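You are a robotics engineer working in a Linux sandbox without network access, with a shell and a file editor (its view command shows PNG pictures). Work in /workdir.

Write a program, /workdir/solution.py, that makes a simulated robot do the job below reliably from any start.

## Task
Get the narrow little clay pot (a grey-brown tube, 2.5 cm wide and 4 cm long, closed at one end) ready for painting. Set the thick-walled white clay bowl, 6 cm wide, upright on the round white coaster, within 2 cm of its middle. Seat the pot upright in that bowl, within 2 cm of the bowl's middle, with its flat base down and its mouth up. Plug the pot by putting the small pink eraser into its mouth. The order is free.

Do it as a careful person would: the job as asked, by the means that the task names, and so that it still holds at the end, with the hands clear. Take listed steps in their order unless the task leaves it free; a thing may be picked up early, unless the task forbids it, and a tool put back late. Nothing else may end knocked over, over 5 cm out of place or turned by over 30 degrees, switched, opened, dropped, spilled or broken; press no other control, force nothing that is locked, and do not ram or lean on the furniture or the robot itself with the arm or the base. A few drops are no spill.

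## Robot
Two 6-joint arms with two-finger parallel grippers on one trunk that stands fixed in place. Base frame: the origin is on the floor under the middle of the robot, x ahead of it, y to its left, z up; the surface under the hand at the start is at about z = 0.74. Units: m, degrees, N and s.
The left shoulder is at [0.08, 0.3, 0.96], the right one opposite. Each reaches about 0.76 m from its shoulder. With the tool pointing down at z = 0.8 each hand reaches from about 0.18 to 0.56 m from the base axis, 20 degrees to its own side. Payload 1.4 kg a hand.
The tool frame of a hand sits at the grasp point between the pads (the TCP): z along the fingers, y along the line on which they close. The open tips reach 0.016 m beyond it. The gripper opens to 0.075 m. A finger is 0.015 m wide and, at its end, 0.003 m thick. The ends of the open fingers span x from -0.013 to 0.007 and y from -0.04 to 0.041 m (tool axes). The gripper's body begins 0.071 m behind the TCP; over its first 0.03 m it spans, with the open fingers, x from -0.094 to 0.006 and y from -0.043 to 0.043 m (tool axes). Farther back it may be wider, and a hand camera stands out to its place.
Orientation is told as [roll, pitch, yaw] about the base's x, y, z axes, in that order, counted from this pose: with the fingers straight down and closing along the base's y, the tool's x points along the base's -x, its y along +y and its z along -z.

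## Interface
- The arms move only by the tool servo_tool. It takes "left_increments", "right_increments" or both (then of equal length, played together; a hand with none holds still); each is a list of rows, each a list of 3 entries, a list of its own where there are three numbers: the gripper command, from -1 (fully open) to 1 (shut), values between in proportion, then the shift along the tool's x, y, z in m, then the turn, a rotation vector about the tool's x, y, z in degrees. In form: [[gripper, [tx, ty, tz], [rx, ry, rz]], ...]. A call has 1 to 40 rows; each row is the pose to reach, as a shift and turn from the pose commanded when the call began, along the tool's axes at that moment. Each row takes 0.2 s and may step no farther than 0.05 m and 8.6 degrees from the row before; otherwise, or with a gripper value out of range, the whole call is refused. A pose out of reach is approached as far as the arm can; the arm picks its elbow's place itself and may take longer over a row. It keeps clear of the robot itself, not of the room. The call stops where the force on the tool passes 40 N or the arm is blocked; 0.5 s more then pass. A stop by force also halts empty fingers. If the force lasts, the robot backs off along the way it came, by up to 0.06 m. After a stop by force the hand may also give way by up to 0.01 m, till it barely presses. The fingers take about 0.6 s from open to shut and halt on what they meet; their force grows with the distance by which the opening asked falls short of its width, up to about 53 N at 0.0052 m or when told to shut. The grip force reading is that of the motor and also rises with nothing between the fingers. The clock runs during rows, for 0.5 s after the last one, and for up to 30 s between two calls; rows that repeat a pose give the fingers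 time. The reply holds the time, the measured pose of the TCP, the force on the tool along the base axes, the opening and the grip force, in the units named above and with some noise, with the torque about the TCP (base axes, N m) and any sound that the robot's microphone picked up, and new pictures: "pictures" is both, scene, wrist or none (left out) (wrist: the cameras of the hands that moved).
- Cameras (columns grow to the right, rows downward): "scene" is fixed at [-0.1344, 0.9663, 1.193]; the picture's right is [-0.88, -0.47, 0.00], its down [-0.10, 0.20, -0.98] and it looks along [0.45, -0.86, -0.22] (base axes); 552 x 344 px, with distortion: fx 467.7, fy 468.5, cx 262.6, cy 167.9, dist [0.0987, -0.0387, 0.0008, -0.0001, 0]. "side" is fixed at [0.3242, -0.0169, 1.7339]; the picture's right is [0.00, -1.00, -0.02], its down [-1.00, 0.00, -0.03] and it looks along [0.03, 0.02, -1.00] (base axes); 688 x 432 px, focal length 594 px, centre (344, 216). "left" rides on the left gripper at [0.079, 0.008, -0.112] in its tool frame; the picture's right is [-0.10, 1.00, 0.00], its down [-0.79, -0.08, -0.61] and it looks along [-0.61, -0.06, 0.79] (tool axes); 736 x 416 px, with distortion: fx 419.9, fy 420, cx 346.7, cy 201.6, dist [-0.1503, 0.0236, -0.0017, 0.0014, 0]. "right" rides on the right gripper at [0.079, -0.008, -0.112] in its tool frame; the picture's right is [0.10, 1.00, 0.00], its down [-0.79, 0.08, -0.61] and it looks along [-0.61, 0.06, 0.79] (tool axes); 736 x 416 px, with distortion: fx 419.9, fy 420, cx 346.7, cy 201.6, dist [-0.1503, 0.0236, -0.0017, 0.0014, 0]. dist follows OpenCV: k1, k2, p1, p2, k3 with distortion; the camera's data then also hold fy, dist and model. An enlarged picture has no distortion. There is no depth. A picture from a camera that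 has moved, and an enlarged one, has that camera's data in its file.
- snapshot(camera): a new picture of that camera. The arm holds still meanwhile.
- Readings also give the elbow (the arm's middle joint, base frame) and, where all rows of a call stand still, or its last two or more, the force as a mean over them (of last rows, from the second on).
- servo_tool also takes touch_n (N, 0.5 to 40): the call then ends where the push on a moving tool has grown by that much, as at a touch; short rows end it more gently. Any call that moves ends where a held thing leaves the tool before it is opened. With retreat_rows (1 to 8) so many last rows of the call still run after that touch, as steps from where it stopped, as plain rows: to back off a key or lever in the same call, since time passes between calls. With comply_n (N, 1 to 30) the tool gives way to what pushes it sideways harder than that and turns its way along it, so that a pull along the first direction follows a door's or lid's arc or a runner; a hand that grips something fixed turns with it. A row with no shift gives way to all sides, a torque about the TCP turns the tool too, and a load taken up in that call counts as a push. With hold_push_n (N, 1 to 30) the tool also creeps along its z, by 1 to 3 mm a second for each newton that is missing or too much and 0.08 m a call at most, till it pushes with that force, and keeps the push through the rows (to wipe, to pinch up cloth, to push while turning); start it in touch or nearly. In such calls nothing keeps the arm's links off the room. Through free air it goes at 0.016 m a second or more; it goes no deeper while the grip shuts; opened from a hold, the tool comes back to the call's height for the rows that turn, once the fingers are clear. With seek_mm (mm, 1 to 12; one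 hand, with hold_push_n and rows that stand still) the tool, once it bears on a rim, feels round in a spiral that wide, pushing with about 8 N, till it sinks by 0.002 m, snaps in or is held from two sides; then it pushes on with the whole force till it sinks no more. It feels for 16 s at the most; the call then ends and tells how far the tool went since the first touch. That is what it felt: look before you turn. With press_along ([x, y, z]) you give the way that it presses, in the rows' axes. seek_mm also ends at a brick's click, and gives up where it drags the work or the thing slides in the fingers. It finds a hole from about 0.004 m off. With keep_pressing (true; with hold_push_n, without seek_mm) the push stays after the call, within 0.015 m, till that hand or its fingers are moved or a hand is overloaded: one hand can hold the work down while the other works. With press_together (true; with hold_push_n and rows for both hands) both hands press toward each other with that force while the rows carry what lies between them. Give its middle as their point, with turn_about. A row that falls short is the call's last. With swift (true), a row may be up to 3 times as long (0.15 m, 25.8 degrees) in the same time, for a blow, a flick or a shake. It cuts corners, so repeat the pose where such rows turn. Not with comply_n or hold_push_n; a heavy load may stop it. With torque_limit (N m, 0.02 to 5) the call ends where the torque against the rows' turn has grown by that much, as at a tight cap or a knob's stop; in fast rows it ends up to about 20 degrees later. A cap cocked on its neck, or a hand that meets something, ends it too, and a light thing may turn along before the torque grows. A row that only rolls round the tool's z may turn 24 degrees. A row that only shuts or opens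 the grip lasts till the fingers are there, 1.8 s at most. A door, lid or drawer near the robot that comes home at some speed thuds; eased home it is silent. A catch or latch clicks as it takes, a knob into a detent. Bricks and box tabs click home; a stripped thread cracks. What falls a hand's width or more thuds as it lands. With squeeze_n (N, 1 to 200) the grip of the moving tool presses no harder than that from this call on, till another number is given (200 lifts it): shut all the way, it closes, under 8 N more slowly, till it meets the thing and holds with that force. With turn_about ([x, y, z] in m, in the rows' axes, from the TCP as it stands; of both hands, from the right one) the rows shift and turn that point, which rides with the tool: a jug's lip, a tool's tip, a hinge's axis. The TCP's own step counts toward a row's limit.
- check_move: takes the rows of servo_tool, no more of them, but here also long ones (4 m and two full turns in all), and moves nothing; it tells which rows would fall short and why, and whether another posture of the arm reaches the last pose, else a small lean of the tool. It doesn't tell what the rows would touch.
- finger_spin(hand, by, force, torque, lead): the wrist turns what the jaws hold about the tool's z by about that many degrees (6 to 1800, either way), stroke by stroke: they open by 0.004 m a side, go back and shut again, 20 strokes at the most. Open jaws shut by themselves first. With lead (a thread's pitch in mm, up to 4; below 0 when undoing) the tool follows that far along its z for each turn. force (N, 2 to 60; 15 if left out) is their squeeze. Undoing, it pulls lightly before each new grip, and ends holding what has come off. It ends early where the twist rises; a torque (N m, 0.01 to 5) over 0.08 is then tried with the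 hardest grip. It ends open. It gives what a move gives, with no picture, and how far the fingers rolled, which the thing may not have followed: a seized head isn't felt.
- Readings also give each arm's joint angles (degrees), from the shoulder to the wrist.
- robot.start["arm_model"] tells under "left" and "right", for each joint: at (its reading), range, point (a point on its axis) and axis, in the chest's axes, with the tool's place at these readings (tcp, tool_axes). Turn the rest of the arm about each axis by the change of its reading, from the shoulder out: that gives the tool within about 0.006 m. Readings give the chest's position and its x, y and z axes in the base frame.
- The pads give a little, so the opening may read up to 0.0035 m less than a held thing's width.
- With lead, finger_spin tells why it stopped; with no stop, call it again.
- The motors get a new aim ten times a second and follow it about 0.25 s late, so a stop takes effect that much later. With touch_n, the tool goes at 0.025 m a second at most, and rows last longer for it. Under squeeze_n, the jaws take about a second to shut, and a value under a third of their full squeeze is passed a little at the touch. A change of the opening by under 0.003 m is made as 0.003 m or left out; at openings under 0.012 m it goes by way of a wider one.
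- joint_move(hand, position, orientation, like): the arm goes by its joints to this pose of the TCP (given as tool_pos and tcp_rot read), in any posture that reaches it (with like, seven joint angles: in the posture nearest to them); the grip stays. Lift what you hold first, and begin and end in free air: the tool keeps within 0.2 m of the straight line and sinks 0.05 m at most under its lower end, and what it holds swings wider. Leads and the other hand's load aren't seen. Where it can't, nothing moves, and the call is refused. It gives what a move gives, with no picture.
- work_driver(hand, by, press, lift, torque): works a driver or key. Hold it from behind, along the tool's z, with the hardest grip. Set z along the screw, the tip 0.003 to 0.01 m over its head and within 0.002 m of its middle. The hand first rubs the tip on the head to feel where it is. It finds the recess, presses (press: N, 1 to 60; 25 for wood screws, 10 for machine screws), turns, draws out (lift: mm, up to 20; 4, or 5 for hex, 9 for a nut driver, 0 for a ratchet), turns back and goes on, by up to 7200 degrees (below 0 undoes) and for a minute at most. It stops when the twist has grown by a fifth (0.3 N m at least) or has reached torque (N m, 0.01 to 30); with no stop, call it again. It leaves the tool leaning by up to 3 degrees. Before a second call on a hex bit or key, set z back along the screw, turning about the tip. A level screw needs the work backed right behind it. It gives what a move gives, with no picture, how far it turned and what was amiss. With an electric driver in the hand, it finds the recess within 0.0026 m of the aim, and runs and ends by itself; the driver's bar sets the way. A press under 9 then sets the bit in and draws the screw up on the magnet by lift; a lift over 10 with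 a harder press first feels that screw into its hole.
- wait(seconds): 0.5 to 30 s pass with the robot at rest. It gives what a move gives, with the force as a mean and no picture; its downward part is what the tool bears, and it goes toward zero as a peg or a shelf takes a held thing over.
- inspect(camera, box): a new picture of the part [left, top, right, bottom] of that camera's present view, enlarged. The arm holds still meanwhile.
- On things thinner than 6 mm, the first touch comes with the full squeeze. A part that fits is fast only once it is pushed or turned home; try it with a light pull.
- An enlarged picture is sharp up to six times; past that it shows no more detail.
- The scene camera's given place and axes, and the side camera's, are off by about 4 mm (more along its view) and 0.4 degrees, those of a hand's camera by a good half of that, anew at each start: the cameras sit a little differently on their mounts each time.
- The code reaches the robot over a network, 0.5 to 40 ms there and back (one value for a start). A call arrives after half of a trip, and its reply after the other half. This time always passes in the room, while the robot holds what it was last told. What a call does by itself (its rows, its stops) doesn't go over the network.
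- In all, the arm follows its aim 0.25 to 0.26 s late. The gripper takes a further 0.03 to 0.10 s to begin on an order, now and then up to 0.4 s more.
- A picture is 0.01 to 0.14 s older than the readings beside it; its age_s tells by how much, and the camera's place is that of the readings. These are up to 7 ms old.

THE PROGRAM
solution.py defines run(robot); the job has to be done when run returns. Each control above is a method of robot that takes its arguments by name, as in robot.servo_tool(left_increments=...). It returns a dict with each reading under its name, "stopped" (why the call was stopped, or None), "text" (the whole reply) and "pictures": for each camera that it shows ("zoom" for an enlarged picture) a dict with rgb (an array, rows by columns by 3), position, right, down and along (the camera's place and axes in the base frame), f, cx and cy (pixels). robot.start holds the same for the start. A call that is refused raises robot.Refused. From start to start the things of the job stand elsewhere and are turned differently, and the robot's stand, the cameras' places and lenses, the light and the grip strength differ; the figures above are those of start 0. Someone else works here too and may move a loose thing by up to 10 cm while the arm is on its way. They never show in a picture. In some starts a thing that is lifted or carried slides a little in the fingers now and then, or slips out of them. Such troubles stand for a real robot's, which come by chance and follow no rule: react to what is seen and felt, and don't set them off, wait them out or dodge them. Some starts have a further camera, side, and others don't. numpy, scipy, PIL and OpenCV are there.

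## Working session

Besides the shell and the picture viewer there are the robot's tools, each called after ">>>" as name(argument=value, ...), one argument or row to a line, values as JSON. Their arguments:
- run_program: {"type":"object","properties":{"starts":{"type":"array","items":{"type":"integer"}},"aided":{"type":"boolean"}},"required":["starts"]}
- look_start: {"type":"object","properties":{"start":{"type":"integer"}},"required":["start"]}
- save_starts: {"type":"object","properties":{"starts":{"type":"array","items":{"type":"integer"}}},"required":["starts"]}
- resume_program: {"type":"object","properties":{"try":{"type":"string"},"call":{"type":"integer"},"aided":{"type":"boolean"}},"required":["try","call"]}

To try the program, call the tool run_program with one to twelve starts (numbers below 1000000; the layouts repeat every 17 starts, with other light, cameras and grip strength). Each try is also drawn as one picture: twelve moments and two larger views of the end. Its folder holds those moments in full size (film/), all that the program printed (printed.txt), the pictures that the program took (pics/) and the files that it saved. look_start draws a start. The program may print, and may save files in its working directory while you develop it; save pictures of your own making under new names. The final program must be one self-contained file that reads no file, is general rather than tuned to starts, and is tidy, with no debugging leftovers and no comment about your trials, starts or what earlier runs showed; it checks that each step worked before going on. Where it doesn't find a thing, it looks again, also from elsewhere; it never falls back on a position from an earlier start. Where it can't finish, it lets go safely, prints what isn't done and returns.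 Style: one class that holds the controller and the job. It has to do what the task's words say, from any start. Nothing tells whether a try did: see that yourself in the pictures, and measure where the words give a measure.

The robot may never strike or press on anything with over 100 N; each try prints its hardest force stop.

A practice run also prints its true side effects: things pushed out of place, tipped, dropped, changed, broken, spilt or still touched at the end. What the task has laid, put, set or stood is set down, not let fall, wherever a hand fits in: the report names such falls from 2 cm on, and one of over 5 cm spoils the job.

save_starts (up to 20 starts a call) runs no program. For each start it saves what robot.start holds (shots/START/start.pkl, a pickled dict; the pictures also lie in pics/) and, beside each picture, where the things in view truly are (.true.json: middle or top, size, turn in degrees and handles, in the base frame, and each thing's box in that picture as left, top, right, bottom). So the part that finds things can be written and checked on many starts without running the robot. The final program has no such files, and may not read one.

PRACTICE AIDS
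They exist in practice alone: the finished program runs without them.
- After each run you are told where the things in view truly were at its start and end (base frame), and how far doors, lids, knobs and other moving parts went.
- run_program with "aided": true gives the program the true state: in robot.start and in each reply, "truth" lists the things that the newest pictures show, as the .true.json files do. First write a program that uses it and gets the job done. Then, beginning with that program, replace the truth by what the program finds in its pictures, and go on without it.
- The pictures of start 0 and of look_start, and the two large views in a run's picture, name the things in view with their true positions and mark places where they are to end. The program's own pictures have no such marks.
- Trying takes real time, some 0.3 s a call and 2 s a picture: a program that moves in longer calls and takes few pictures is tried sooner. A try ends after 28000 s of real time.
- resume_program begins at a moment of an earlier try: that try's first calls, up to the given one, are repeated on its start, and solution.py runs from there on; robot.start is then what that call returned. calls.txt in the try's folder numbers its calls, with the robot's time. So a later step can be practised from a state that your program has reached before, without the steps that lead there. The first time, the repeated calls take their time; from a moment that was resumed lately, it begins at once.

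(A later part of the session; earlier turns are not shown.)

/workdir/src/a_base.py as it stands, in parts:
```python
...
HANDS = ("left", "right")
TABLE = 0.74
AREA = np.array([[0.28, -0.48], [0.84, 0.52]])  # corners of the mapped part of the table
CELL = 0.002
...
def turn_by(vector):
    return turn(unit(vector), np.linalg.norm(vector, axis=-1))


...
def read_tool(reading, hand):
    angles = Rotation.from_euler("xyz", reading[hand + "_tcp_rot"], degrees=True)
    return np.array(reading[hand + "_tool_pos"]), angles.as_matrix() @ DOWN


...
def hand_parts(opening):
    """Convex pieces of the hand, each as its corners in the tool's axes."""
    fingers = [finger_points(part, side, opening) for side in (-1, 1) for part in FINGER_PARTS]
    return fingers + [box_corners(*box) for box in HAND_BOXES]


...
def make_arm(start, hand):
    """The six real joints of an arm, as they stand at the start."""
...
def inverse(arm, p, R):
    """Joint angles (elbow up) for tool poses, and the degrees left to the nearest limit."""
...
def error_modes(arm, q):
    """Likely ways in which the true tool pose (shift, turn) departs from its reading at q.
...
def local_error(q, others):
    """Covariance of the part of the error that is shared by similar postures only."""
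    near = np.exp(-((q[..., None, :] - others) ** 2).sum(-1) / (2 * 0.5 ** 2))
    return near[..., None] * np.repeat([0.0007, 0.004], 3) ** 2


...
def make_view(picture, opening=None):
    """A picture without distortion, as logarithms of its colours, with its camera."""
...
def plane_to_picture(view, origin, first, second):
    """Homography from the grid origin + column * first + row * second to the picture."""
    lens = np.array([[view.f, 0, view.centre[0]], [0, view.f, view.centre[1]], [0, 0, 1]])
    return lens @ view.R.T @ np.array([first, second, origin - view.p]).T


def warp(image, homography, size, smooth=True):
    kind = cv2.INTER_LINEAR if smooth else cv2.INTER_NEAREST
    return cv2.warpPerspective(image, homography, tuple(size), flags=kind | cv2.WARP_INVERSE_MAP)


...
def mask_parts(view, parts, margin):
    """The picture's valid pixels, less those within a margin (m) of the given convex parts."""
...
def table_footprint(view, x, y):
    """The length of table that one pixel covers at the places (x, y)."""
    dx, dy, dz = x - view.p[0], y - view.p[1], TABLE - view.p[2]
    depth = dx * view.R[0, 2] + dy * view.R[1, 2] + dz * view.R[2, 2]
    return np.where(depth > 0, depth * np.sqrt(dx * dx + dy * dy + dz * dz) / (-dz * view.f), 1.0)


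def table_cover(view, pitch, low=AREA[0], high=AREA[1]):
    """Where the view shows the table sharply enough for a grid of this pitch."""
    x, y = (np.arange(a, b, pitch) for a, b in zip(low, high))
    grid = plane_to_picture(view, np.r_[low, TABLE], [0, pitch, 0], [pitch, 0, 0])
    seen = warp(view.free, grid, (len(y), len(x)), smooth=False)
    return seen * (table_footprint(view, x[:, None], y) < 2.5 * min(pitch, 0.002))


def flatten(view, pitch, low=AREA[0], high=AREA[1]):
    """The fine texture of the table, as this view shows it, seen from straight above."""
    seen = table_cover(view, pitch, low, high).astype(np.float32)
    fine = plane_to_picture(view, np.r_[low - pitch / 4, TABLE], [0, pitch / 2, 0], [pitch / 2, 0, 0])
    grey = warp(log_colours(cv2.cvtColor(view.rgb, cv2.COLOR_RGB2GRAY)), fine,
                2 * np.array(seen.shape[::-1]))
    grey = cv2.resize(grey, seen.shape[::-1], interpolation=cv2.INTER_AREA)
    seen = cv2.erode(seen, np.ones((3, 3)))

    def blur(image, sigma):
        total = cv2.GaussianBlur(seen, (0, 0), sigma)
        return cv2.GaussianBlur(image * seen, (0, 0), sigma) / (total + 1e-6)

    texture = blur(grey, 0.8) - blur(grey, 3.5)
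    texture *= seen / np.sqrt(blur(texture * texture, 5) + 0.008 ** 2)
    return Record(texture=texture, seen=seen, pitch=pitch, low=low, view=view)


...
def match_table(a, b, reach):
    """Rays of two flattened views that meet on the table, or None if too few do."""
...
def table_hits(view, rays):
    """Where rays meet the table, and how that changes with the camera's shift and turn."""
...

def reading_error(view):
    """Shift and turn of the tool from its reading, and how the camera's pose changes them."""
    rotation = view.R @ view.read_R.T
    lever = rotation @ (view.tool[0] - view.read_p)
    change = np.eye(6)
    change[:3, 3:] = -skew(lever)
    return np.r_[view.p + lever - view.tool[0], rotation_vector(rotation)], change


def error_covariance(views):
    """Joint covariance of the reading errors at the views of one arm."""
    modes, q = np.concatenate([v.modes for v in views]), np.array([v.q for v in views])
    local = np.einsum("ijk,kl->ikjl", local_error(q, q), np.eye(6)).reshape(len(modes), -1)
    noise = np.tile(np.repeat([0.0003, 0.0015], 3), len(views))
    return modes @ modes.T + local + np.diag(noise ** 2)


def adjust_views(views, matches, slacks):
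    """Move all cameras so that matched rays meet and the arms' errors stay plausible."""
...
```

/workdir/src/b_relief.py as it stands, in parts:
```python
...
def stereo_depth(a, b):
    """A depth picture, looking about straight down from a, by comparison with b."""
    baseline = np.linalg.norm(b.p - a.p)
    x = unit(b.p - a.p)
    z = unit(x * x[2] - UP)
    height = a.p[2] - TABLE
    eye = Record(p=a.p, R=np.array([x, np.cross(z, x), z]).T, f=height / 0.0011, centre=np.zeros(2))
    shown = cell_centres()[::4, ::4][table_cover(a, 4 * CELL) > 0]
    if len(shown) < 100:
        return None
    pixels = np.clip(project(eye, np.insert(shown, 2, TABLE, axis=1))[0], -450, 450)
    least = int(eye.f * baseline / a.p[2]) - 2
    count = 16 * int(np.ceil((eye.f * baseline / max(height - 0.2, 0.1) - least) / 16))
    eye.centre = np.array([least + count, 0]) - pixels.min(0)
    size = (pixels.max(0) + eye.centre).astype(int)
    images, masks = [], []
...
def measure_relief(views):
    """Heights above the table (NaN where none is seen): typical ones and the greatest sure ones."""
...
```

>>> run_program(
  starts=[3,11,14,15,4,10],
  aided=true,
)

```text
start 3: the program ran to its end; ended at 40 s after 27 calls; force stops 0; side effects: none; picture: runs/005_start3/film.png
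truly, at the start (base frame, m): clay pinch bowl middle [0.488, 0.14, 0.751], turned -179.0 degrees; round clay coaster middle [0.508, -0.071, 0.744], turned 47.0 degrees; tall clay pot middle [0.547, -0.115, 0.752], turned -27.0 degrees; pink eraser middle [0.609, 0.091, 0.753], turned -157.0 degrees; sanding sponge middle [0.493, 0.273, 0.753]; terracotta clay pack middle [0.51, -0.2, 0.755], turned -90.0 degrees; front end flap middle [0.618, -0.341, 0.892], turned to 22.0 degrees (shut -90.0, open 22.0); round sponge middle [0.533, -0.451, 0.754]; emery cloth middle [0.591, 0.35, 0.743], its own corners [[0.541, 0.376, 0.755], [0.497, 0.304, 0.744], [0.708, 0.337, 0.745], [0.674, 0.384, 0.74]], 100% lying open; yellow slip cup middle [0.585, -0.221, 0.756], turned -90.0 degrees; paper towel middle [0.556, 0.146, 0.74], its own corners [[0.483, 0.225, 0.74], [0.491, 0.042, 0.74], [0.646, 0.054, 0.74], [0.61, 0.266, 0.74]], 100% lying open; clay stopper middle [0.511, 0.073, 0.748], turned -90.0 degrees; clay pack middle [0.678, -0.334, 0.774], turned -85.0 degrees; pink sponge middle [0.65, 0.435, 0.756]; paper towel middle [0.562, 0.086, 0.741], its own corners [[0.479, 0.22, 0.74], [0.502, -0.088, 0.74], [0.681, -0.007, 0.74], [0.642, 0.231, 0.741]], 100% lying open; small clay dish middle [0.56, 0.047, 0.747], turned -90.0 degrees
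truly, at the end (base frame, m): clay pinch bowl middle [0.488, 0.14, 0.751], turned -179.0 degrees; round clay coaster middle [0.508, -0.071, 0.744], turned 47.0 degrees; tall clay pot middle [0.547, -0.115, 0.752], turned -27.0 degrees; pink eraser middle [0.609, 0.091, 0.753], turned -157.0 degrees; terracotta clay pack middle [0.51, -0.2, 0.755], turned -90.0 degrees; yellow slip cup middle [0.585, -0.221, 0.756], turned -90.0 degrees; front end flap middle [0.618, -0.341, 0.892], turned to 22.0 degrees (shut -90.0, open 22.0); steel pottery rib middle [0.625, -0.039, 0.741], turned -90.0 degrees; clay pack middle [0.678, -0.334, 0.774], turned -85.0 degrees; round sponge middle [0.533, -0.451, 0.754]; clay coil middle [0.608, -0.009, 0.745], turned -132.0 degrees; small clay dish middle [0.56, 0.047, 0.747], turned -90.0 degrees; sanding sponge middle [0.493, 0.273, 0.753]; near side flap middle [0.739, -0.226, 0.871], turned to 78.0 degrees (shut -90.0, open 78.0); clay stopper middle [0.511, 0.073, 0.748], turned -90.0 degrees; toothpick middle [0.615, 0.043, 0.742], turned -168.0 degrees
truly, parts that move: front end flap turns from -90 (shut) to 22 (open) degrees: 22 at the start, 22 to 22 on the way, 22 at the end; near side flap turns from -90 (shut) to 78 (open) degrees: 78 at the start, 78 to 78 on the way, 78 at the end; far side flap turns from -90 (shut) to 26 (open) degrees: 26 at the start, 26 to 26 on the way, 26 at the end

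start 11: the program ran to its end; ended at 39 s after 27 calls; force stops 0; side effects: none; picture: runs/005_start11/film.png
truly, at the start (base frame, m): clay pinch bowl middle [0.664, 0.271, 0.751], turned -166.0 degrees; round clay coaster middle [0.544, -0.007, 0.744], turned 40.0 degrees; tall clay pot middle [0.562, -0.066, 0.76], turned -84.0 degrees; pink eraser middle [0.662, 0.139, 0.753], turned 146.0 degrees; sanding sponge middle [0.543, 0.323, 0.753]; round sponge middle [0.583, -0.401, 0.754]; terracotta clay pack middle [0.56, -0.15, 0.755], turned -90.0 degrees; front end flap middle [0.668, -0.291, 0.892], turned to 22.0 degrees (shut -90.0, open 22.0); paper towel middle [0.606, 0.196, 0.74], its own corners [[0.533, 0.275, 0.74], [0.541, 0.092, 0.74], [0.696, 0.104, 0.74], [0.66, 0.316, 0.74]], 100% lying open; clay stopper middle [0.561, 0.123, 0.748], turned -90.0 degrees; emery cloth middle [0.641, 0.4, 0.743], its own corners [[0.591, 0.426, 0.755], [0.547, 0.354, 0.744], [0.758, 0.387, 0.745], [0.724, 0.434, 0.74]], 100% lying open; yellow slip cup middle [0.635, -0.171, 0.756], turned -90.0 degrees; paper towel middle [0.612, 0.136, 0.741], its own corners [[0.529, 0.27, 0.74], [0.552, -0.038, 0.74], [0.731, 0.043, 0.74], [0.692, 0.281, 0.74]], 100% lying open; small clay dish middle [0.61, 0.097, 0.747], turned -90.0 degrees; steel modelling tool middle [0.706, 0.181, 0.743], turned 91.0 degrees; toothpick middle [0.665, 0.093, 0.742], turned -168.0 degrees
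truly, at the end (base frame, m): clay pinch bowl middle [0.664, 0.271, 0.751], turned -166.0 degrees; round clay coaster middle [0.544, -0.007, 0.744], turned 40.0 degrees; tall clay pot middle [0.562, -0.066, 0.76], turned -84.0 degrees; pink eraser middle [0.662, 0.139, 0.753], turned 146.0 degrees; terracotta clay pack middle [0.56, -0.15, 0.755], turned -90.0 degrees; yellow slip cup middle [0.635, -0.171, 0.756], turned -90.0 degrees; front end flap middle [0.668, -0.291, 0.892], turned to 22.0 degrees (shut -90.0, open 22.0); round sponge middle [0.583, -0.401, 0.754]; steel pottery rib middle [0.675, 0.011, 0.741], turned -90.0 degrees; clay coil middle [0.658, 0.041, 0.745], turned -132.0 degrees; small clay dish middle [0.61, 0.097, 0.747], turned -90.0 degrees; clay stopper middle [0.561, 0.123, 0.748], turned -90.0 degrees; sanding sponge middle [0.543, 0.323, 0.753]; near side flap middle [0.789, -0.176, 0.871], turned to 78.0 degrees (shut -90.0, open 78.0); clay crumb middle [0.766, -0.047, 0.743], turned -50.0 degrees; clay crumb middle [0.767, -0.038, 0.742], turned -90.0 degrees
truly, parts that move: front end flap turns from -90 (shut) to 22 (open) degrees: 22 at the start, 22 to 22 on the way, 22 at the end; far side flap turns from -90 (shut) to 26 (open) degrees: 26 at the start, 26 to 26 on the way, 26 at the end; near side flap turns from -90 (shut) to 78 (open) degrees: 78 at the start, 78 to 78 on the way, 78 at the end

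start 14: the program ran to its end; ended at 41 s after 27 calls; force stops 0; side effects: none; picture: runs/005_start14/film.png
truly, at the start (base frame, m): clay pinch bowl middle [0.647, 0.316, 0.751], turned -62.0 degrees; round clay coaster middle [0.564, 0.051, 0.744], turned -123.0 degrees; tall clay pot middle [0.556, -0.009, 0.76], turned -73.0 degrees; pink eraser middle [0.6, 0.237, 0.753], turned 161.0 degrees; round sponge middle [0.583, -0.351, 0.754]; front end flap middle [0.668, -0.241, 0.892], turned to 22.0 degrees (shut -90.0, open 22.0); terracotta clay pack middle [0.56, -0.1, 0.755], turned -90.0 degrees; lump of soft clay middle [0.52, 0.735, 0.766]; yellow slip cup middle [0.635, -0.121, 0.756], turned -90.0 degrees; canvas board middle [0.545, 0.73, 0.746], turned -90.0 degrees; clay pack middle [0.728, -0.234, 0.774], turned -85.0 degrees; sanding sponge middle [0.543, 0.373, 0.753]; clay roller middle [0.605, 0.73, 0.765], turned -90.0 degrees; green clay shaper middle [0.75, -0.384, 0.745], turned -90.0 degrees; emery cloth middle [0.641, 0.45, 0.743], its own corners [[0.591, 0.476, 0.755], [0.547, 0.404, 0.744], [0.758, 0.437, 0.745], [0.724, 0.484, 0.74]], 100% lying open; far side flap middle [0.808, -0.307, 0.894], turned to 26.0 degrees (shut -90.0, open 26.0)
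truly, at the end (base frame, m): clay pinch bowl middle [0.647, 0.316, 0.751], turned -62.0 degrees; round clay coaster middle [0.564, 0.051, 0.744], turned -123.0 degrees; tall clay pot middle [0.556, -0.009, 0.76], turned -73.0 degrees; pink eraser middle [0.6, 0.237, 0.753], turned 161.0 degrees; terracotta clay pack middle [0.56, -0.1, 0.755], turned -90.0 degrees; yellow slip cup middle [0.635, -0.121, 0.756], turned -90.0 degrees; front end flap middle [0.668, -0.241, 0.892], turned to 22.0 degrees (shut -90.0, open 22.0); round sponge middle [0.583, -0.351, 0.754]; steel pottery rib middle [0.675, 0.061, 0.741], turned -90.0 degrees; clay pack middle [0.728, -0.234, 0.774], turned -85.0 degrees; clay coil middle [0.658, 0.091, 0.745], turned -132.0 degrees; small clay dish middle [0.61, 0.147, 0.747], turned -90.0 degrees; clay stopper middle [0.561, 0.173, 0.748], turned -90.0 degrees; near side flap middle [0.789, -0.126, 0.871], turned to 78.0 degrees (shut -90.0, open 78.0); sanding sponge middle [0.543, 0.373, 0.753]; toothpick middle [0.665, 0.143, 0.742], turned -168.0 degrees
truly, parts that move: front end flap turns from -90 (shut) to 22 (open) degrees: 22 at the start, 22 to 22 on the way, 22 at the end; far side flap turns from -90 (shut) to 26 (open) degrees: 26 at the start, 26 to 26 on the way, 26 at the end; near side flap turns from -90 (shut) to 78 (open) degrees: 78 at the start, 78 to 78 on the way, 78 at the end

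start 15: the program ran to its end; ended at 39 s after 27 calls; force stops 0; side effects: none; picture: runs/005_start15/film.png
truly, at the start (base frame, m): clay pinch bowl middle [0.604, 0.087, 0.751], turned -43.0 degrees; round clay coaster middle [0.505, -0.136, 0.744], turned -147.0 degrees; tall clay pot middle [0.553, -0.193, 0.752], turned -144.0 degrees; pink eraser middle [0.635, -0.006, 0.753], turned 26.0 degrees; terracotta clay pack middle [0.51, -0.3, 0.755], turned -90.0 degrees; sanding sponge middle [0.493, 0.173, 0.753]; yellow slip cup middle [0.585, -0.321, 0.756], turned -90.0 degrees; emery cloth middle [0.591, 0.25, 0.743], its own corners [[0.541, 0.276, 0.755], [0.497, 0.204, 0.744], [0.708, 0.237, 0.745], [0.674, 0.284, 0.74]], 100% lying open; front end flap middle [0.618, -0.441, 0.892], turned to 22.0 degrees (shut -90.0, open 22.0); lump of soft clay middle [0.47, 0.535, 0.766]; pink sponge middle [0.65, 0.335, 0.756]; canvas board middle [0.495, 0.53, 0.746], turned -90.0 degrees; clay roller middle [0.555, 0.53, 0.765], turned -90.0 degrees; round sponge middle [0.533, -0.551, 0.754]; steel pottery rib middle [0.625, -0.139, 0.741], turned -90.0 degrees; clay coil middle [0.608, -0.109, 0.745], turned -132.0 degrees
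truly, at the end (base frame, m): clay pinch bowl middle [0.604, 0.087, 0.751], turned -43.0 degrees; round clay coaster middle [0.505, -0.136, 0.744], turned -147.0 degrees; tall clay pot middle [0.553, -0.193, 0.752], turned -144.0 degrees; pink eraser middle [0.635, -0.006, 0.753], turned 26.0 degrees; terracotta clay pack middle [0.51, -0.3, 0.755], turned -90.0 degrees; yellow slip cup middle [0.585, -0.321, 0.756], turned -90.0 degrees; steel pottery rib middle [0.625, -0.139, 0.741], turned -90.0 degrees; clay coil middle [0.608, -0.109, 0.745], turned -132.0 degrees; front end flap middle [0.618, -0.441, 0.892], turned to 22.0 degrees (shut -90.0, open 22.0); small clay dish middle [0.56, -0.053, 0.747], turned -90.0 degrees; clay stopper middle [0.511, -0.027, 0.748], turned -90.0 degrees; toothpick middle [0.615, -0.057, 0.742], turned -168.0 degrees; clay pack middle [0.678, -0.434, 0.774], turned -85.0 degrees; clay crumb middle [0.716, -0.197, 0.743], turned -50.0 degrees; paper towel middle [0.562, -0.014, 0.741], its own corners [[0.479, 0.12, 0.74], [0.502, -0.188, 0.74], [0.681, -0.107, 0.74], [0.642, 0.131, 0.741]], 100% lying open; near side flap middle [0.739, -0.326, 0.871], turned to 78.0 degrees (shut -90.0, open 78.0)
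truly, parts that move: front end flap turns from -90 (shut) to 22 (open) degrees: 22 at the start, 22 to 22 on the way, 22 at the end; near side flap turns from -90 (shut) to 78 (open) degrees: 78 at the start, 78 to 78 on the way, 78 at the end

start 4: the program ran to its end; ended at 39 s after 27 calls; force stops 0; side effects: none; picture: runs/005_start4/film.png
truly, at the start (base frame, m): clay pinch bowl middle [0.415, 0.055, 0.751], turned 18.0 degrees; round clay coaster middle [0.445, -0.115, 0.744], turned -90.0 degrees; tall clay pot middle [0.408, -0.197, 0.753], turned -170.0 degrees; pink eraser middle [0.52, 0.005, 0.753], turned -39.0 degrees; terracotta clay pack middle [0.41, -0.3, 0.755], turned -90.0 degrees; yellow slip cup middle [0.485, -0.321, 0.756], turned -90.0 degrees; emery cloth middle [0.491, 0.25, 0.743], its own corners [[0.441, 0.276, 0.755], [0.397, 0.204, 0.744], [0.608, 0.237, 0.745], [0.574, 0.284, 0.74]], 100% lying open; sanding sponge middle [0.393, 0.173, 0.753]; front end flap middle [0.518, -0.441, 0.892], turned to 22.0 degrees (shut -90.0, open 22.0); pink sponge middle [0.55, 0.335, 0.756]; near side flap middle [0.639, -0.326, 0.871], turned to 78.0 degrees (shut -90.0, open 78.0); steel pottery rib middle [0.525, -0.139, 0.741], turned -90.0 degrees; clay pack middle [0.578, -0.434, 0.774], turned -85.0 degrees; clay coil middle [0.508, -0.109, 0.745], turned -132.0 degrees; care card middle [0.565, 0.44, 0.74], its own corners [[0.499, 0.407, 0.74], [0.626, 0.398, 0.74], [0.631, 0.473, 0.74], [0.504, 0.482, 0.74]], 100% lying open; lump of soft clay middle [0.37, 0.535, 0.766]
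truly, at the end (base frame, m): clay pinch bowl middle [0.415, 0.055, 0.751], turned 18.0 degrees; round clay coaster middle [0.445, -0.115, 0.744], turned -90.0 degrees; tall clay pot middle [0.408, -0.197, 0.753], turned -170.0 degrees; pink eraser middle [0.52, 0.005, 0.753], turned -39.0 degrees; terracotta clay pack middle [0.41, -0.3, 0.755], turned -90.0 degrees; yellow slip cup middle [0.485, -0.321, 0.756], turned -90.0 degrees; steel pottery rib middle [0.525, -0.139, 0.741], turned -90.0 degrees; clay coil middle [0.508, -0.109, 0.745], turned -132.0 degrees; front end flap middle [0.518, -0.441, 0.892], turned to 22.0 degrees (shut -90.0, open 22.0); sanding sponge middle [0.393, 0.173, 0.753]; small clay dish middle [0.46, -0.053, 0.747], turned -90.0 degrees; clay stopper middle [0.411, -0.027, 0.748], turned -90.0 degrees; emery cloth middle [0.491, 0.25, 0.743], its own corners [[0.441, 0.276, 0.755], [0.397, 0.204, 0.744], [0.608, 0.237, 0.745], [0.574, 0.284, 0.74]], 100% lying open; round sponge middle [0.433, -0.551, 0.754]; clay pack middle [0.578, -0.434, 0.774], turned -85.0 degrees; toothpick middle [0.515, -0.057, 0.742], turned -168.0 degrees
truly, parts that move: front end flap turns from -90 (shut) to 22 (open) degrees: 22 at the start, 22 to 22 on the way, 22 at the end; near side flap turns from -90 (shut) to 78 (open) degrees: 78 at the start, 78 to 78 on the way, 78 at the end; far side flap turns from -90 (shut) to 26 (open) degrees: 26 at the start, 26 to 26 on the way, 26 at the end

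start 10: the program ran to its end; ended at 38 s after 27 calls; force stops 0; side effects: none; picture: runs/005_start10/film.png
truly, at the start (base frame, m): clay pinch bowl middle [0.425, 0.221, 0.751], turned 114.0 degrees; round clay coaster middle [0.401, -0.001, 0.744], turned 90.0 degrees; tall clay pot middle [0.411, -0.069, 0.76], turned -75.0 degrees; pink eraser middle [0.491, 0.224, 0.753], turned -25.0 degrees; front end flap middle [0.518, -0.291, 0.892], turned to 22.0 degrees (shut -90.0, open 22.0); sanding sponge middle [0.393, 0.323, 0.753]; round sponge middle [0.433, -0.401, 0.754]; paper towel middle [0.456, 0.196, 0.74], its own corners [[0.383, 0.275, 0.74], [0.391, 0.092, 0.74], [0.546, 0.104, 0.74], [0.51, 0.316, 0.74]], 100% lying open; emery cloth middle [0.491, 0.4, 0.743], its own corners [[0.441, 0.426, 0.755], [0.397, 0.354, 0.744], [0.608, 0.387, 0.745], [0.574, 0.434, 0.74]], 100% lying open; terracotta clay pack middle [0.41, -0.15, 0.755], turned -90.0 degrees; yellow slip cup middle [0.485, -0.171, 0.756], turned -90.0 degrees; clay pack middle [0.578, -0.284, 0.774], turned -85.0 degrees; clay stopper middle [0.411, 0.123, 0.748], turned -90.0 degrees; paper towel middle [0.462, 0.136, 0.741], its own corners [[0.378, 0.27, 0.741], [0.402, -0.038, 0.74], [0.581, 0.043, 0.74], [0.542, 0.281, 0.741]], 100% lying open; steel modelling tool middle [0.556, 0.181, 0.743], turned 91.0 degrees; small clay dish middle [0.46, 0.097, 0.747], turned -90.0 degrees
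truly, at the end (base frame, m): clay pinch bowl middle [0.425, 0.221, 0.751], turned 114.0 degrees; round clay coaster middle [0.401, -0.001, 0.744], turned 90.0 degrees; tall clay pot middle [0.411, -0.069, 0.76], turned -75.0 degrees; pink eraser middle [0.491, 0.224, 0.753], turned -25.0 degrees; terracotta clay pack middle [0.41, -0.15, 0.755], turned -90.0 degrees; yellow slip cup middle [0.485, -0.171, 0.756], turned -90.0 degrees; front end flap middle [0.518, -0.291, 0.892], turned to 22.0 degrees (shut -90.0, open 22.0); sanding sponge middle [0.393, 0.323, 0.753]; clay pack middle [0.578, -0.284, 0.774], turned -85.0 degrees; steel pottery rib middle [0.525, 0.011, 0.741], turned -90.0 degrees; clay coil middle [0.508, 0.041, 0.745], turned -132.0 degrees; paper towel middle [0.456, 0.196, 0.74], its own corners [[0.383, 0.275, 0.74], [0.391, 0.092, 0.74], [0.546, 0.104, 0.74], [0.51, 0.316, 0.74]], 100% lying open; near side flap middle [0.639, -0.176, 0.871], turned to 78.0 degrees (shut -90.0, open 78.0); emery cloth middle [0.491, 0.4, 0.743], its own corners [[0.441, 0.426, 0.755], [0.397, 0.354, 0.744], [0.608, 0.387, 0.745], [0.574, 0.434, 0.74]], 100% lying open; clay stopper middle [0.411, 0.123, 0.748], turned -90.0 degrees; small clay dish middle [0.46, 0.097, 0.747], turned -90.0 degrees
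truly, parts that move: front end flap turns from -90 (shut) to 22 (open) degrees: 22 at the start, 22 to 22 on the way, 22 at the end; far side flap turns from -90 (shut) to 26 (open) degrees: 26 at the start, 26 to 26 on the way, 26 at the end; near side flap turns from -90 (shut) to 78 (open) degrees: 78 at the start, 78 to 78 on the way, 78 at the end
```

```bash
ls /workdir/runs
```

```text
003_start0
004_start0
004_start6
005_start10
005_start11
005_start14
005_start15
005_start3
005_start4
```

```bash
cd /workdir; cat > src/e_see.py <<'E'

    # ------------------------------------------------------------ where the hands truly are

    def joints(self, hand):
        return np.radians(self.reading[hand + "_joint angles"])[self.arms[hand].real]

    def opening(self, hand):
        return self.reading[hand + "_grip_width"]

    def error_at(self, hand, q):
        """The shift and turn from read to true tool pose that the pictures predict at q."""
        learnt = self.errors.get(hand)
        if learnt is None:
            return np.zeros(q.shape[:-1] + (6,))
        local = (local_error(q, learnt.q) * learnt.weights).sum(-2)
        return error_modes(self.arms[hand], q) @ learnt.modes + local

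    def learn_errors(self):
        for hand in HANDS:
            views = [view for view in self.views if view.hand == hand]
            errors = np.concatenate([reading_error(view)[0] for view in views])
            weights = np.linalg.solve(error_covariance(views), errors)
            self.errors[hand] = Record(q=np.array([view.q for view in views]),
                                       weights=weights.reshape(-1, 6),
                                       modes=np.concatenate([view.modes for view in views]).T @ weights)

    def tool(self, hand):
        """The true place and axes of the tool, at the fingers."""
        p, R = read_tool(self.reading, hand)
        error = self.error_at(hand, self.joints(hand))
        R = turn_by(error[3:]) @ R
        return p + error[:3] + R @ self.seats[hand], R

    def tool_in(self, view):
        """The true place and axes of the tool when the view was taken."""
        error = reading_error(view)[0]
        R = turn_by(error[3:]) @ view.tool[1]
        return view.tool[0] + error[:3] + R @ self.seats[view.hand], R

    def as_read(self, hand, p, R):
        """What the readings will say when the tool truly has this pose."""
        q, _ = inverse(self.arms[hand], p, R)
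        error = self.error_at(hand, q)
        return p - error[..., :3] - R @ self.seats[hand], turn_by(-error[..., 3:]) @ R

    # ------------------------------------------------------------ pictures

    def mask(self, view):
        """Keep the two hands out of a view."""
        view.hands = {}
        for hand in HANDS:
            p, R = self.tool(hand)
            view.hands[hand] = [p + part @ R.T for part in hand_parts(self.opening(hand))]
        own, other = view.hands[view.hand][:-2], view.hands[self.other(view.hand)]
        view.unhidden = mask_parts(view, own + other, 0.0012)
        held = [] if self.held is None else [ring_points(self.held.name, self.held_pose())]
        view.free = mask_parts(view, own + held, 0.0035) & mask_parts(view, other, 0.012)

    def new_view(self, picture, hand):
        """A hand camera's picture, placed as well as is known before matching it."""
        view = make_view(picture, self.opening(hand))
        view.hand, view.q, view.tool = hand, self.joints(hand), read_tool(self.reading, hand)
        view.modes = error_modes(self.arms[hand], view.q)
        view.read_p, view.read_R = view.p, view.R
        error = self.error_at(hand, view.q)
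        view.R = turn_by(error[3:]) @ view.R
        view.p = view.tool[0] + error[:3] + turn_by(error[3:]) @ (view.p - view.tool[0])
        self.mask(view)
        return view

    def locate(self, new, passes):
        """Add views to the known ones and fix their poses, in passes of (pitch, reach)."""
        first = len(self.views)
        self.views += new
        for pitch, reach in passes:
            covers = np.array([table_cover(view, 0.008, pitch) for view in self.views])
            for j in range(first, len(self.views)):
                shared = (covers[:j] & covers[j]).sum((1, 2))
                order = [i for i in np.argsort(-shared) if shared[i] > 40]
                same = [i for i in order if self.views[i].hand == self.views[j].hand]
                for i in same[:4] + [i for i in order if i not in same][:2]:
                    cells = np.argwhere(covers[i] & covers[j])
                    low, high = AREA[0] + 0.008 * (cells.min(0) - 1), AREA[0] + 0.008 * (cells.max(0) + 1)
                    match = match_table(*(flatten(self.views[k], pitch, low, high) for k in (i, j)),
                                        int(reach / pitch))
                    if match is not None:
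                        self.matches[i, j] = match
            adjust_views(self.views, self.matches, (27, 9, 3, 1, 1) if reach > 0.01 else (4, 1, 1))
            self.matches = {(i, j): match for (i, j), match in self.matches.items()
                            if match_misfit(self.views[i], self.views[j], match) < 1.5 * match.pitch}
        self.learn_errors()
E
python3 - <<'E'
s=open('src/a_base.py').read()
old=s[s.index('def table_cover'):s.index('    fine = plane_to_picture')]
new='''def table_cover(view, spacing, pitch, low=AREA[0], high=AREA[1]):
    """On a grid of this spacing, where the view shows the table sharply enough for that pitch."""
    x, y = (np.arange(a, b, spacing) for a, b in zip(low, high))
    grid = plane_to_picture(view, np.r_[low, TABLE], [0, spacing, 0], [spacing, 0, 0])
    seen = warp(view.free, grid, (len(y), len(x)), smooth=False) > 0
    return seen & (table_footprint(view, x[:, None], y) < 2.5 * pitch)


def flatten(view, pitch, low, high):
    """The fine texture of the table, as this view shows it, seen from straight above."""
    seen = table_cover(view, pitch, pitch, low, high).astype(np.float32)
'''
s=s.replace(old,new)
s=s.replace('''def reading_error(view):''','''def match_misfit(a, b, match):
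    gap = table_hits(a, match.rays[0])[0] - table_hits(b, match.rays[1])[0]
    return np.median(np.linalg.norm(gap, axis=1))


def reading_error(view):''')
open('src/a_base.py','w').write(s)
s=open('src/b_relief.py').read()
s=s.replace("table_cover(a, 4 * CELL) > 0","table_cover(a, 4 * CELL, 0.0012)")
open('src/b_relief.py','w').write(s)
E
cat > src/d_head.py <<'E'


class PotJob:
    """The controller of both arms, and the job."""

    def __init__(self, robot):
        self.robot = robot
        self.reading = robot.start
        self.arms = {hand: make_arm(robot.start, hand) for hand in HANDS}
        self.views, self.matches, self.errors = [], {}, {}
        self.seats = {hand: np.zeros(3) for hand in HANDS}  # fingers, from where the camera expects them
        self.things = {}  # name: pose, for the things that stand or lie somewhere
        self.held = None

    @staticmethod
    def other(hand):
        return HANDS[hand == "left"]
E
cat > dev/prep.py <<'E'
import sys,pickle,time,glob,os
os.chdir('/workdir')
exec(''.join(open(f).read() for f in sorted(glob.glob('src/[a-e]_*.py'))))
np.set_printoptions(precision=2,suppress=True,linewidth=200)
def show(G):
    im=cv2.applyColorMap(np.clip(np.nan_to_num(G)/.05*200+30,0,255).astype(np.uint8),cv2.COLORMAP_TURBO); im[np.isnan(G)]=0
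    return np.ascontiguousarray(im[::-1,::-1])
NAMES={'coaster':'round clay coaster','bowl':'clay pinch bowl','pot':'tall clay pot','eraser':'pink eraser'}
def load(run):
    J=PotJob(Record(start=pickle.load(open(f'runs/{run}/log.pkl','rb'))[0][1])); J.__dict__.update(pickle.load(open(f'runs/{run}/job.pkl','rb'))); return J
RUNS=['005_start3','005_start11','005_start14','005_start15','005_start4','005_start10','004_start0','004_start6']
if __name__=='__main__':
  out=[]
  for run in sys.argv[1:] or RUNS:
    L=pickle.load(open(f'runs/{run}/log.pkl','rb')); J=PotJob(Record(start=L[0][1])); S=[]
    for t,r,s in L:
        if t in('start','survey'):
            J.reading=s; S+=[J.new_view(r['pictures'][h],h) for h in HANDS]
    t0=time.time(); J.locate(S,[(.002,.06),(.002,.016),(.001,.004)]); t1=time.time()
    J.relief=measure_relief(S); t2=time.time(); J.nsurvey=len(S); J.zooms=[]; info=[]
    J.truth={t['name']:t for t in L[0][1]['truth']}
    for t,r,s in L:
        J.reading=s
        if t.startswith('look'):
            h=list(r['pictures'])[0]; v=J.new_view(r['pictures'][h],h); v.tag=t[5:]; e0=reading_error(v)[0]
            J.locate([v],[(.0012,.011),(.0007,.003)]); d=reading_error(v)[0]-e0
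            info.append('%.1f/%.1f/%d'%(np.linalg.norm(d[:3])*1e3,np.degrees(np.linalg.norm(d[3:])),sum(len(m.rays[0]) for k,m in J.matches.items() if k[1]==len(J.views)-1)))
        if t.startswith('zoom') and 'side' not in t:
            z=J.new_view(r['pictures']['zoom'],h); z.parent=len(J.views)-1; z.tag=t[5:]; J.zooms.append(z)
    for z in J.zooms: z.p,z.R=J.views[z.parent].p,J.views[z.parent].R
    print(run,'t %.1f %.1f %.1f'%(t1-t0,t2-t1,time.time()-t2),[np.degrees(reading_error(v)[0][3:]) for v in S[:2]],*info)
    pickle.dump({k:v for k,v in J.__dict__.items() if k!='robot'},open(f'runs/{run}/job.pkl','wb'))
    out.append(show(J.relief[1]))
  cv2.imwrite('view/a.png',np.vstack([np.hstack(out[i:i+3]) for i in range(0,len(out)-2,3)]))
E
python3 dev/prep.py
```

```text
005_start3 t 15.5 3.1 7.8 [array([-0.38, -1.45, -2.66]), array([ 1.72,  6.47, -2.64])] 1.3/0.2/1111 2.5/0.1/900 0.8/0.3/491 1.2/0.1/185 2.8/0.2/341 1.2/0.1/127 0.7/0.1/597 1.1/0.3/179
005_start11 t 17.1 3.6 7.9 [array([-0.19, -5.23, -2.62]), array([-1.3 ,  1.67, -0.53])] 0.9/0.1/1363 0.8/0.2/1131 0.0/0.0/0 0.0/0.0/0 3.0/0.3/311 4.0/0.3/235 0.7/0.2/522 0.6/0.1/266
005_start14 t 15.6 3.5 7.7 [array([-2.8 ,  2.1 , -1.52]), array([-1.71,  0.36,  0.9 ])] 0.8/0.2/990 3.2/0.4/680 0.0/0.0/0 4.6/0.8/760 1.3/0.2/575 1.3/0.4/311 0.8/0.1/306 0.1/0.1/300
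005_start15 t 15.9 3.1 7.8 [array([ 0.96, -2.68, -0.78]), array([-0.16,  0.9 ,  2.38])] 1.1/0.2/1188 1.4/0.2/1211 1.4/0.2/1600 0.6/0.1/894 2.5/0.3/635 0.7/0.2/287 0.3/0.1/775 0.2/0.1/222
005_start4 t 15.4 3.4 7.8 [array([-1.07, -1.81, -1.48]), array([-1.41,  0.65,  2.66])] 2.4/0.3/1320 1.7/0.6/1000 1.6/0.5/999 1.8/0.3/215 2.6/0.4/774 2.1/0.5/731 0.7/0.1/588 0.8/0.3/336
005_start10 t 14.5 3.5 7.9 [array([ 0.43,  3.15, -0.58]), array([-0.28,  2.42,  1.99])] 1.0/0.0/1047 4.0/0.1/737 1.4/0.4/905 0.5/0.3/636 2.0/0.5/827 0.8/0.7/585 0.2/0.1/510 0.7/0.1/353
004_start0 t 7.3 1.4 15.2 [array([-0.76, -2.34, -2.19]), array([-0.68,  0.94,  2.62])] 2.5/0.4/1117 1.2/0.2/1028 1.3/0.2/739 1.3/0.4/718 2.0/0.4/865 0.4/0.2/430 1.1/0.6/567 1.5/0.2/499 0.7/0.2/348 2.4/0.2/430 1.5/0.3/393 1.0/0.2/256 2.9/0.5/745 0.7/0.1/630 2.8/0.4/419 1.6/0.3/349
004_start6 t 7.6 1.3 14.9 [array([-0.03, -1.37,  1.16]), array([ 0.42, -1.55,  0.86])] 2.7/0.3/1283 1.2/0.3/1132 0.5/0.2/861 0.8/0.1/831 1.4/0.2/577 0.9/0.3/416 0.6/0.5/188 1.9/0.2/554 1.4/0.4/344 3.4/0.2/502 1.3/0.3/381 1.8/0.2/269 1.7/0.7/392 0.6/0.1/505 0.6/0.3/397 0.8/0.1/167
```

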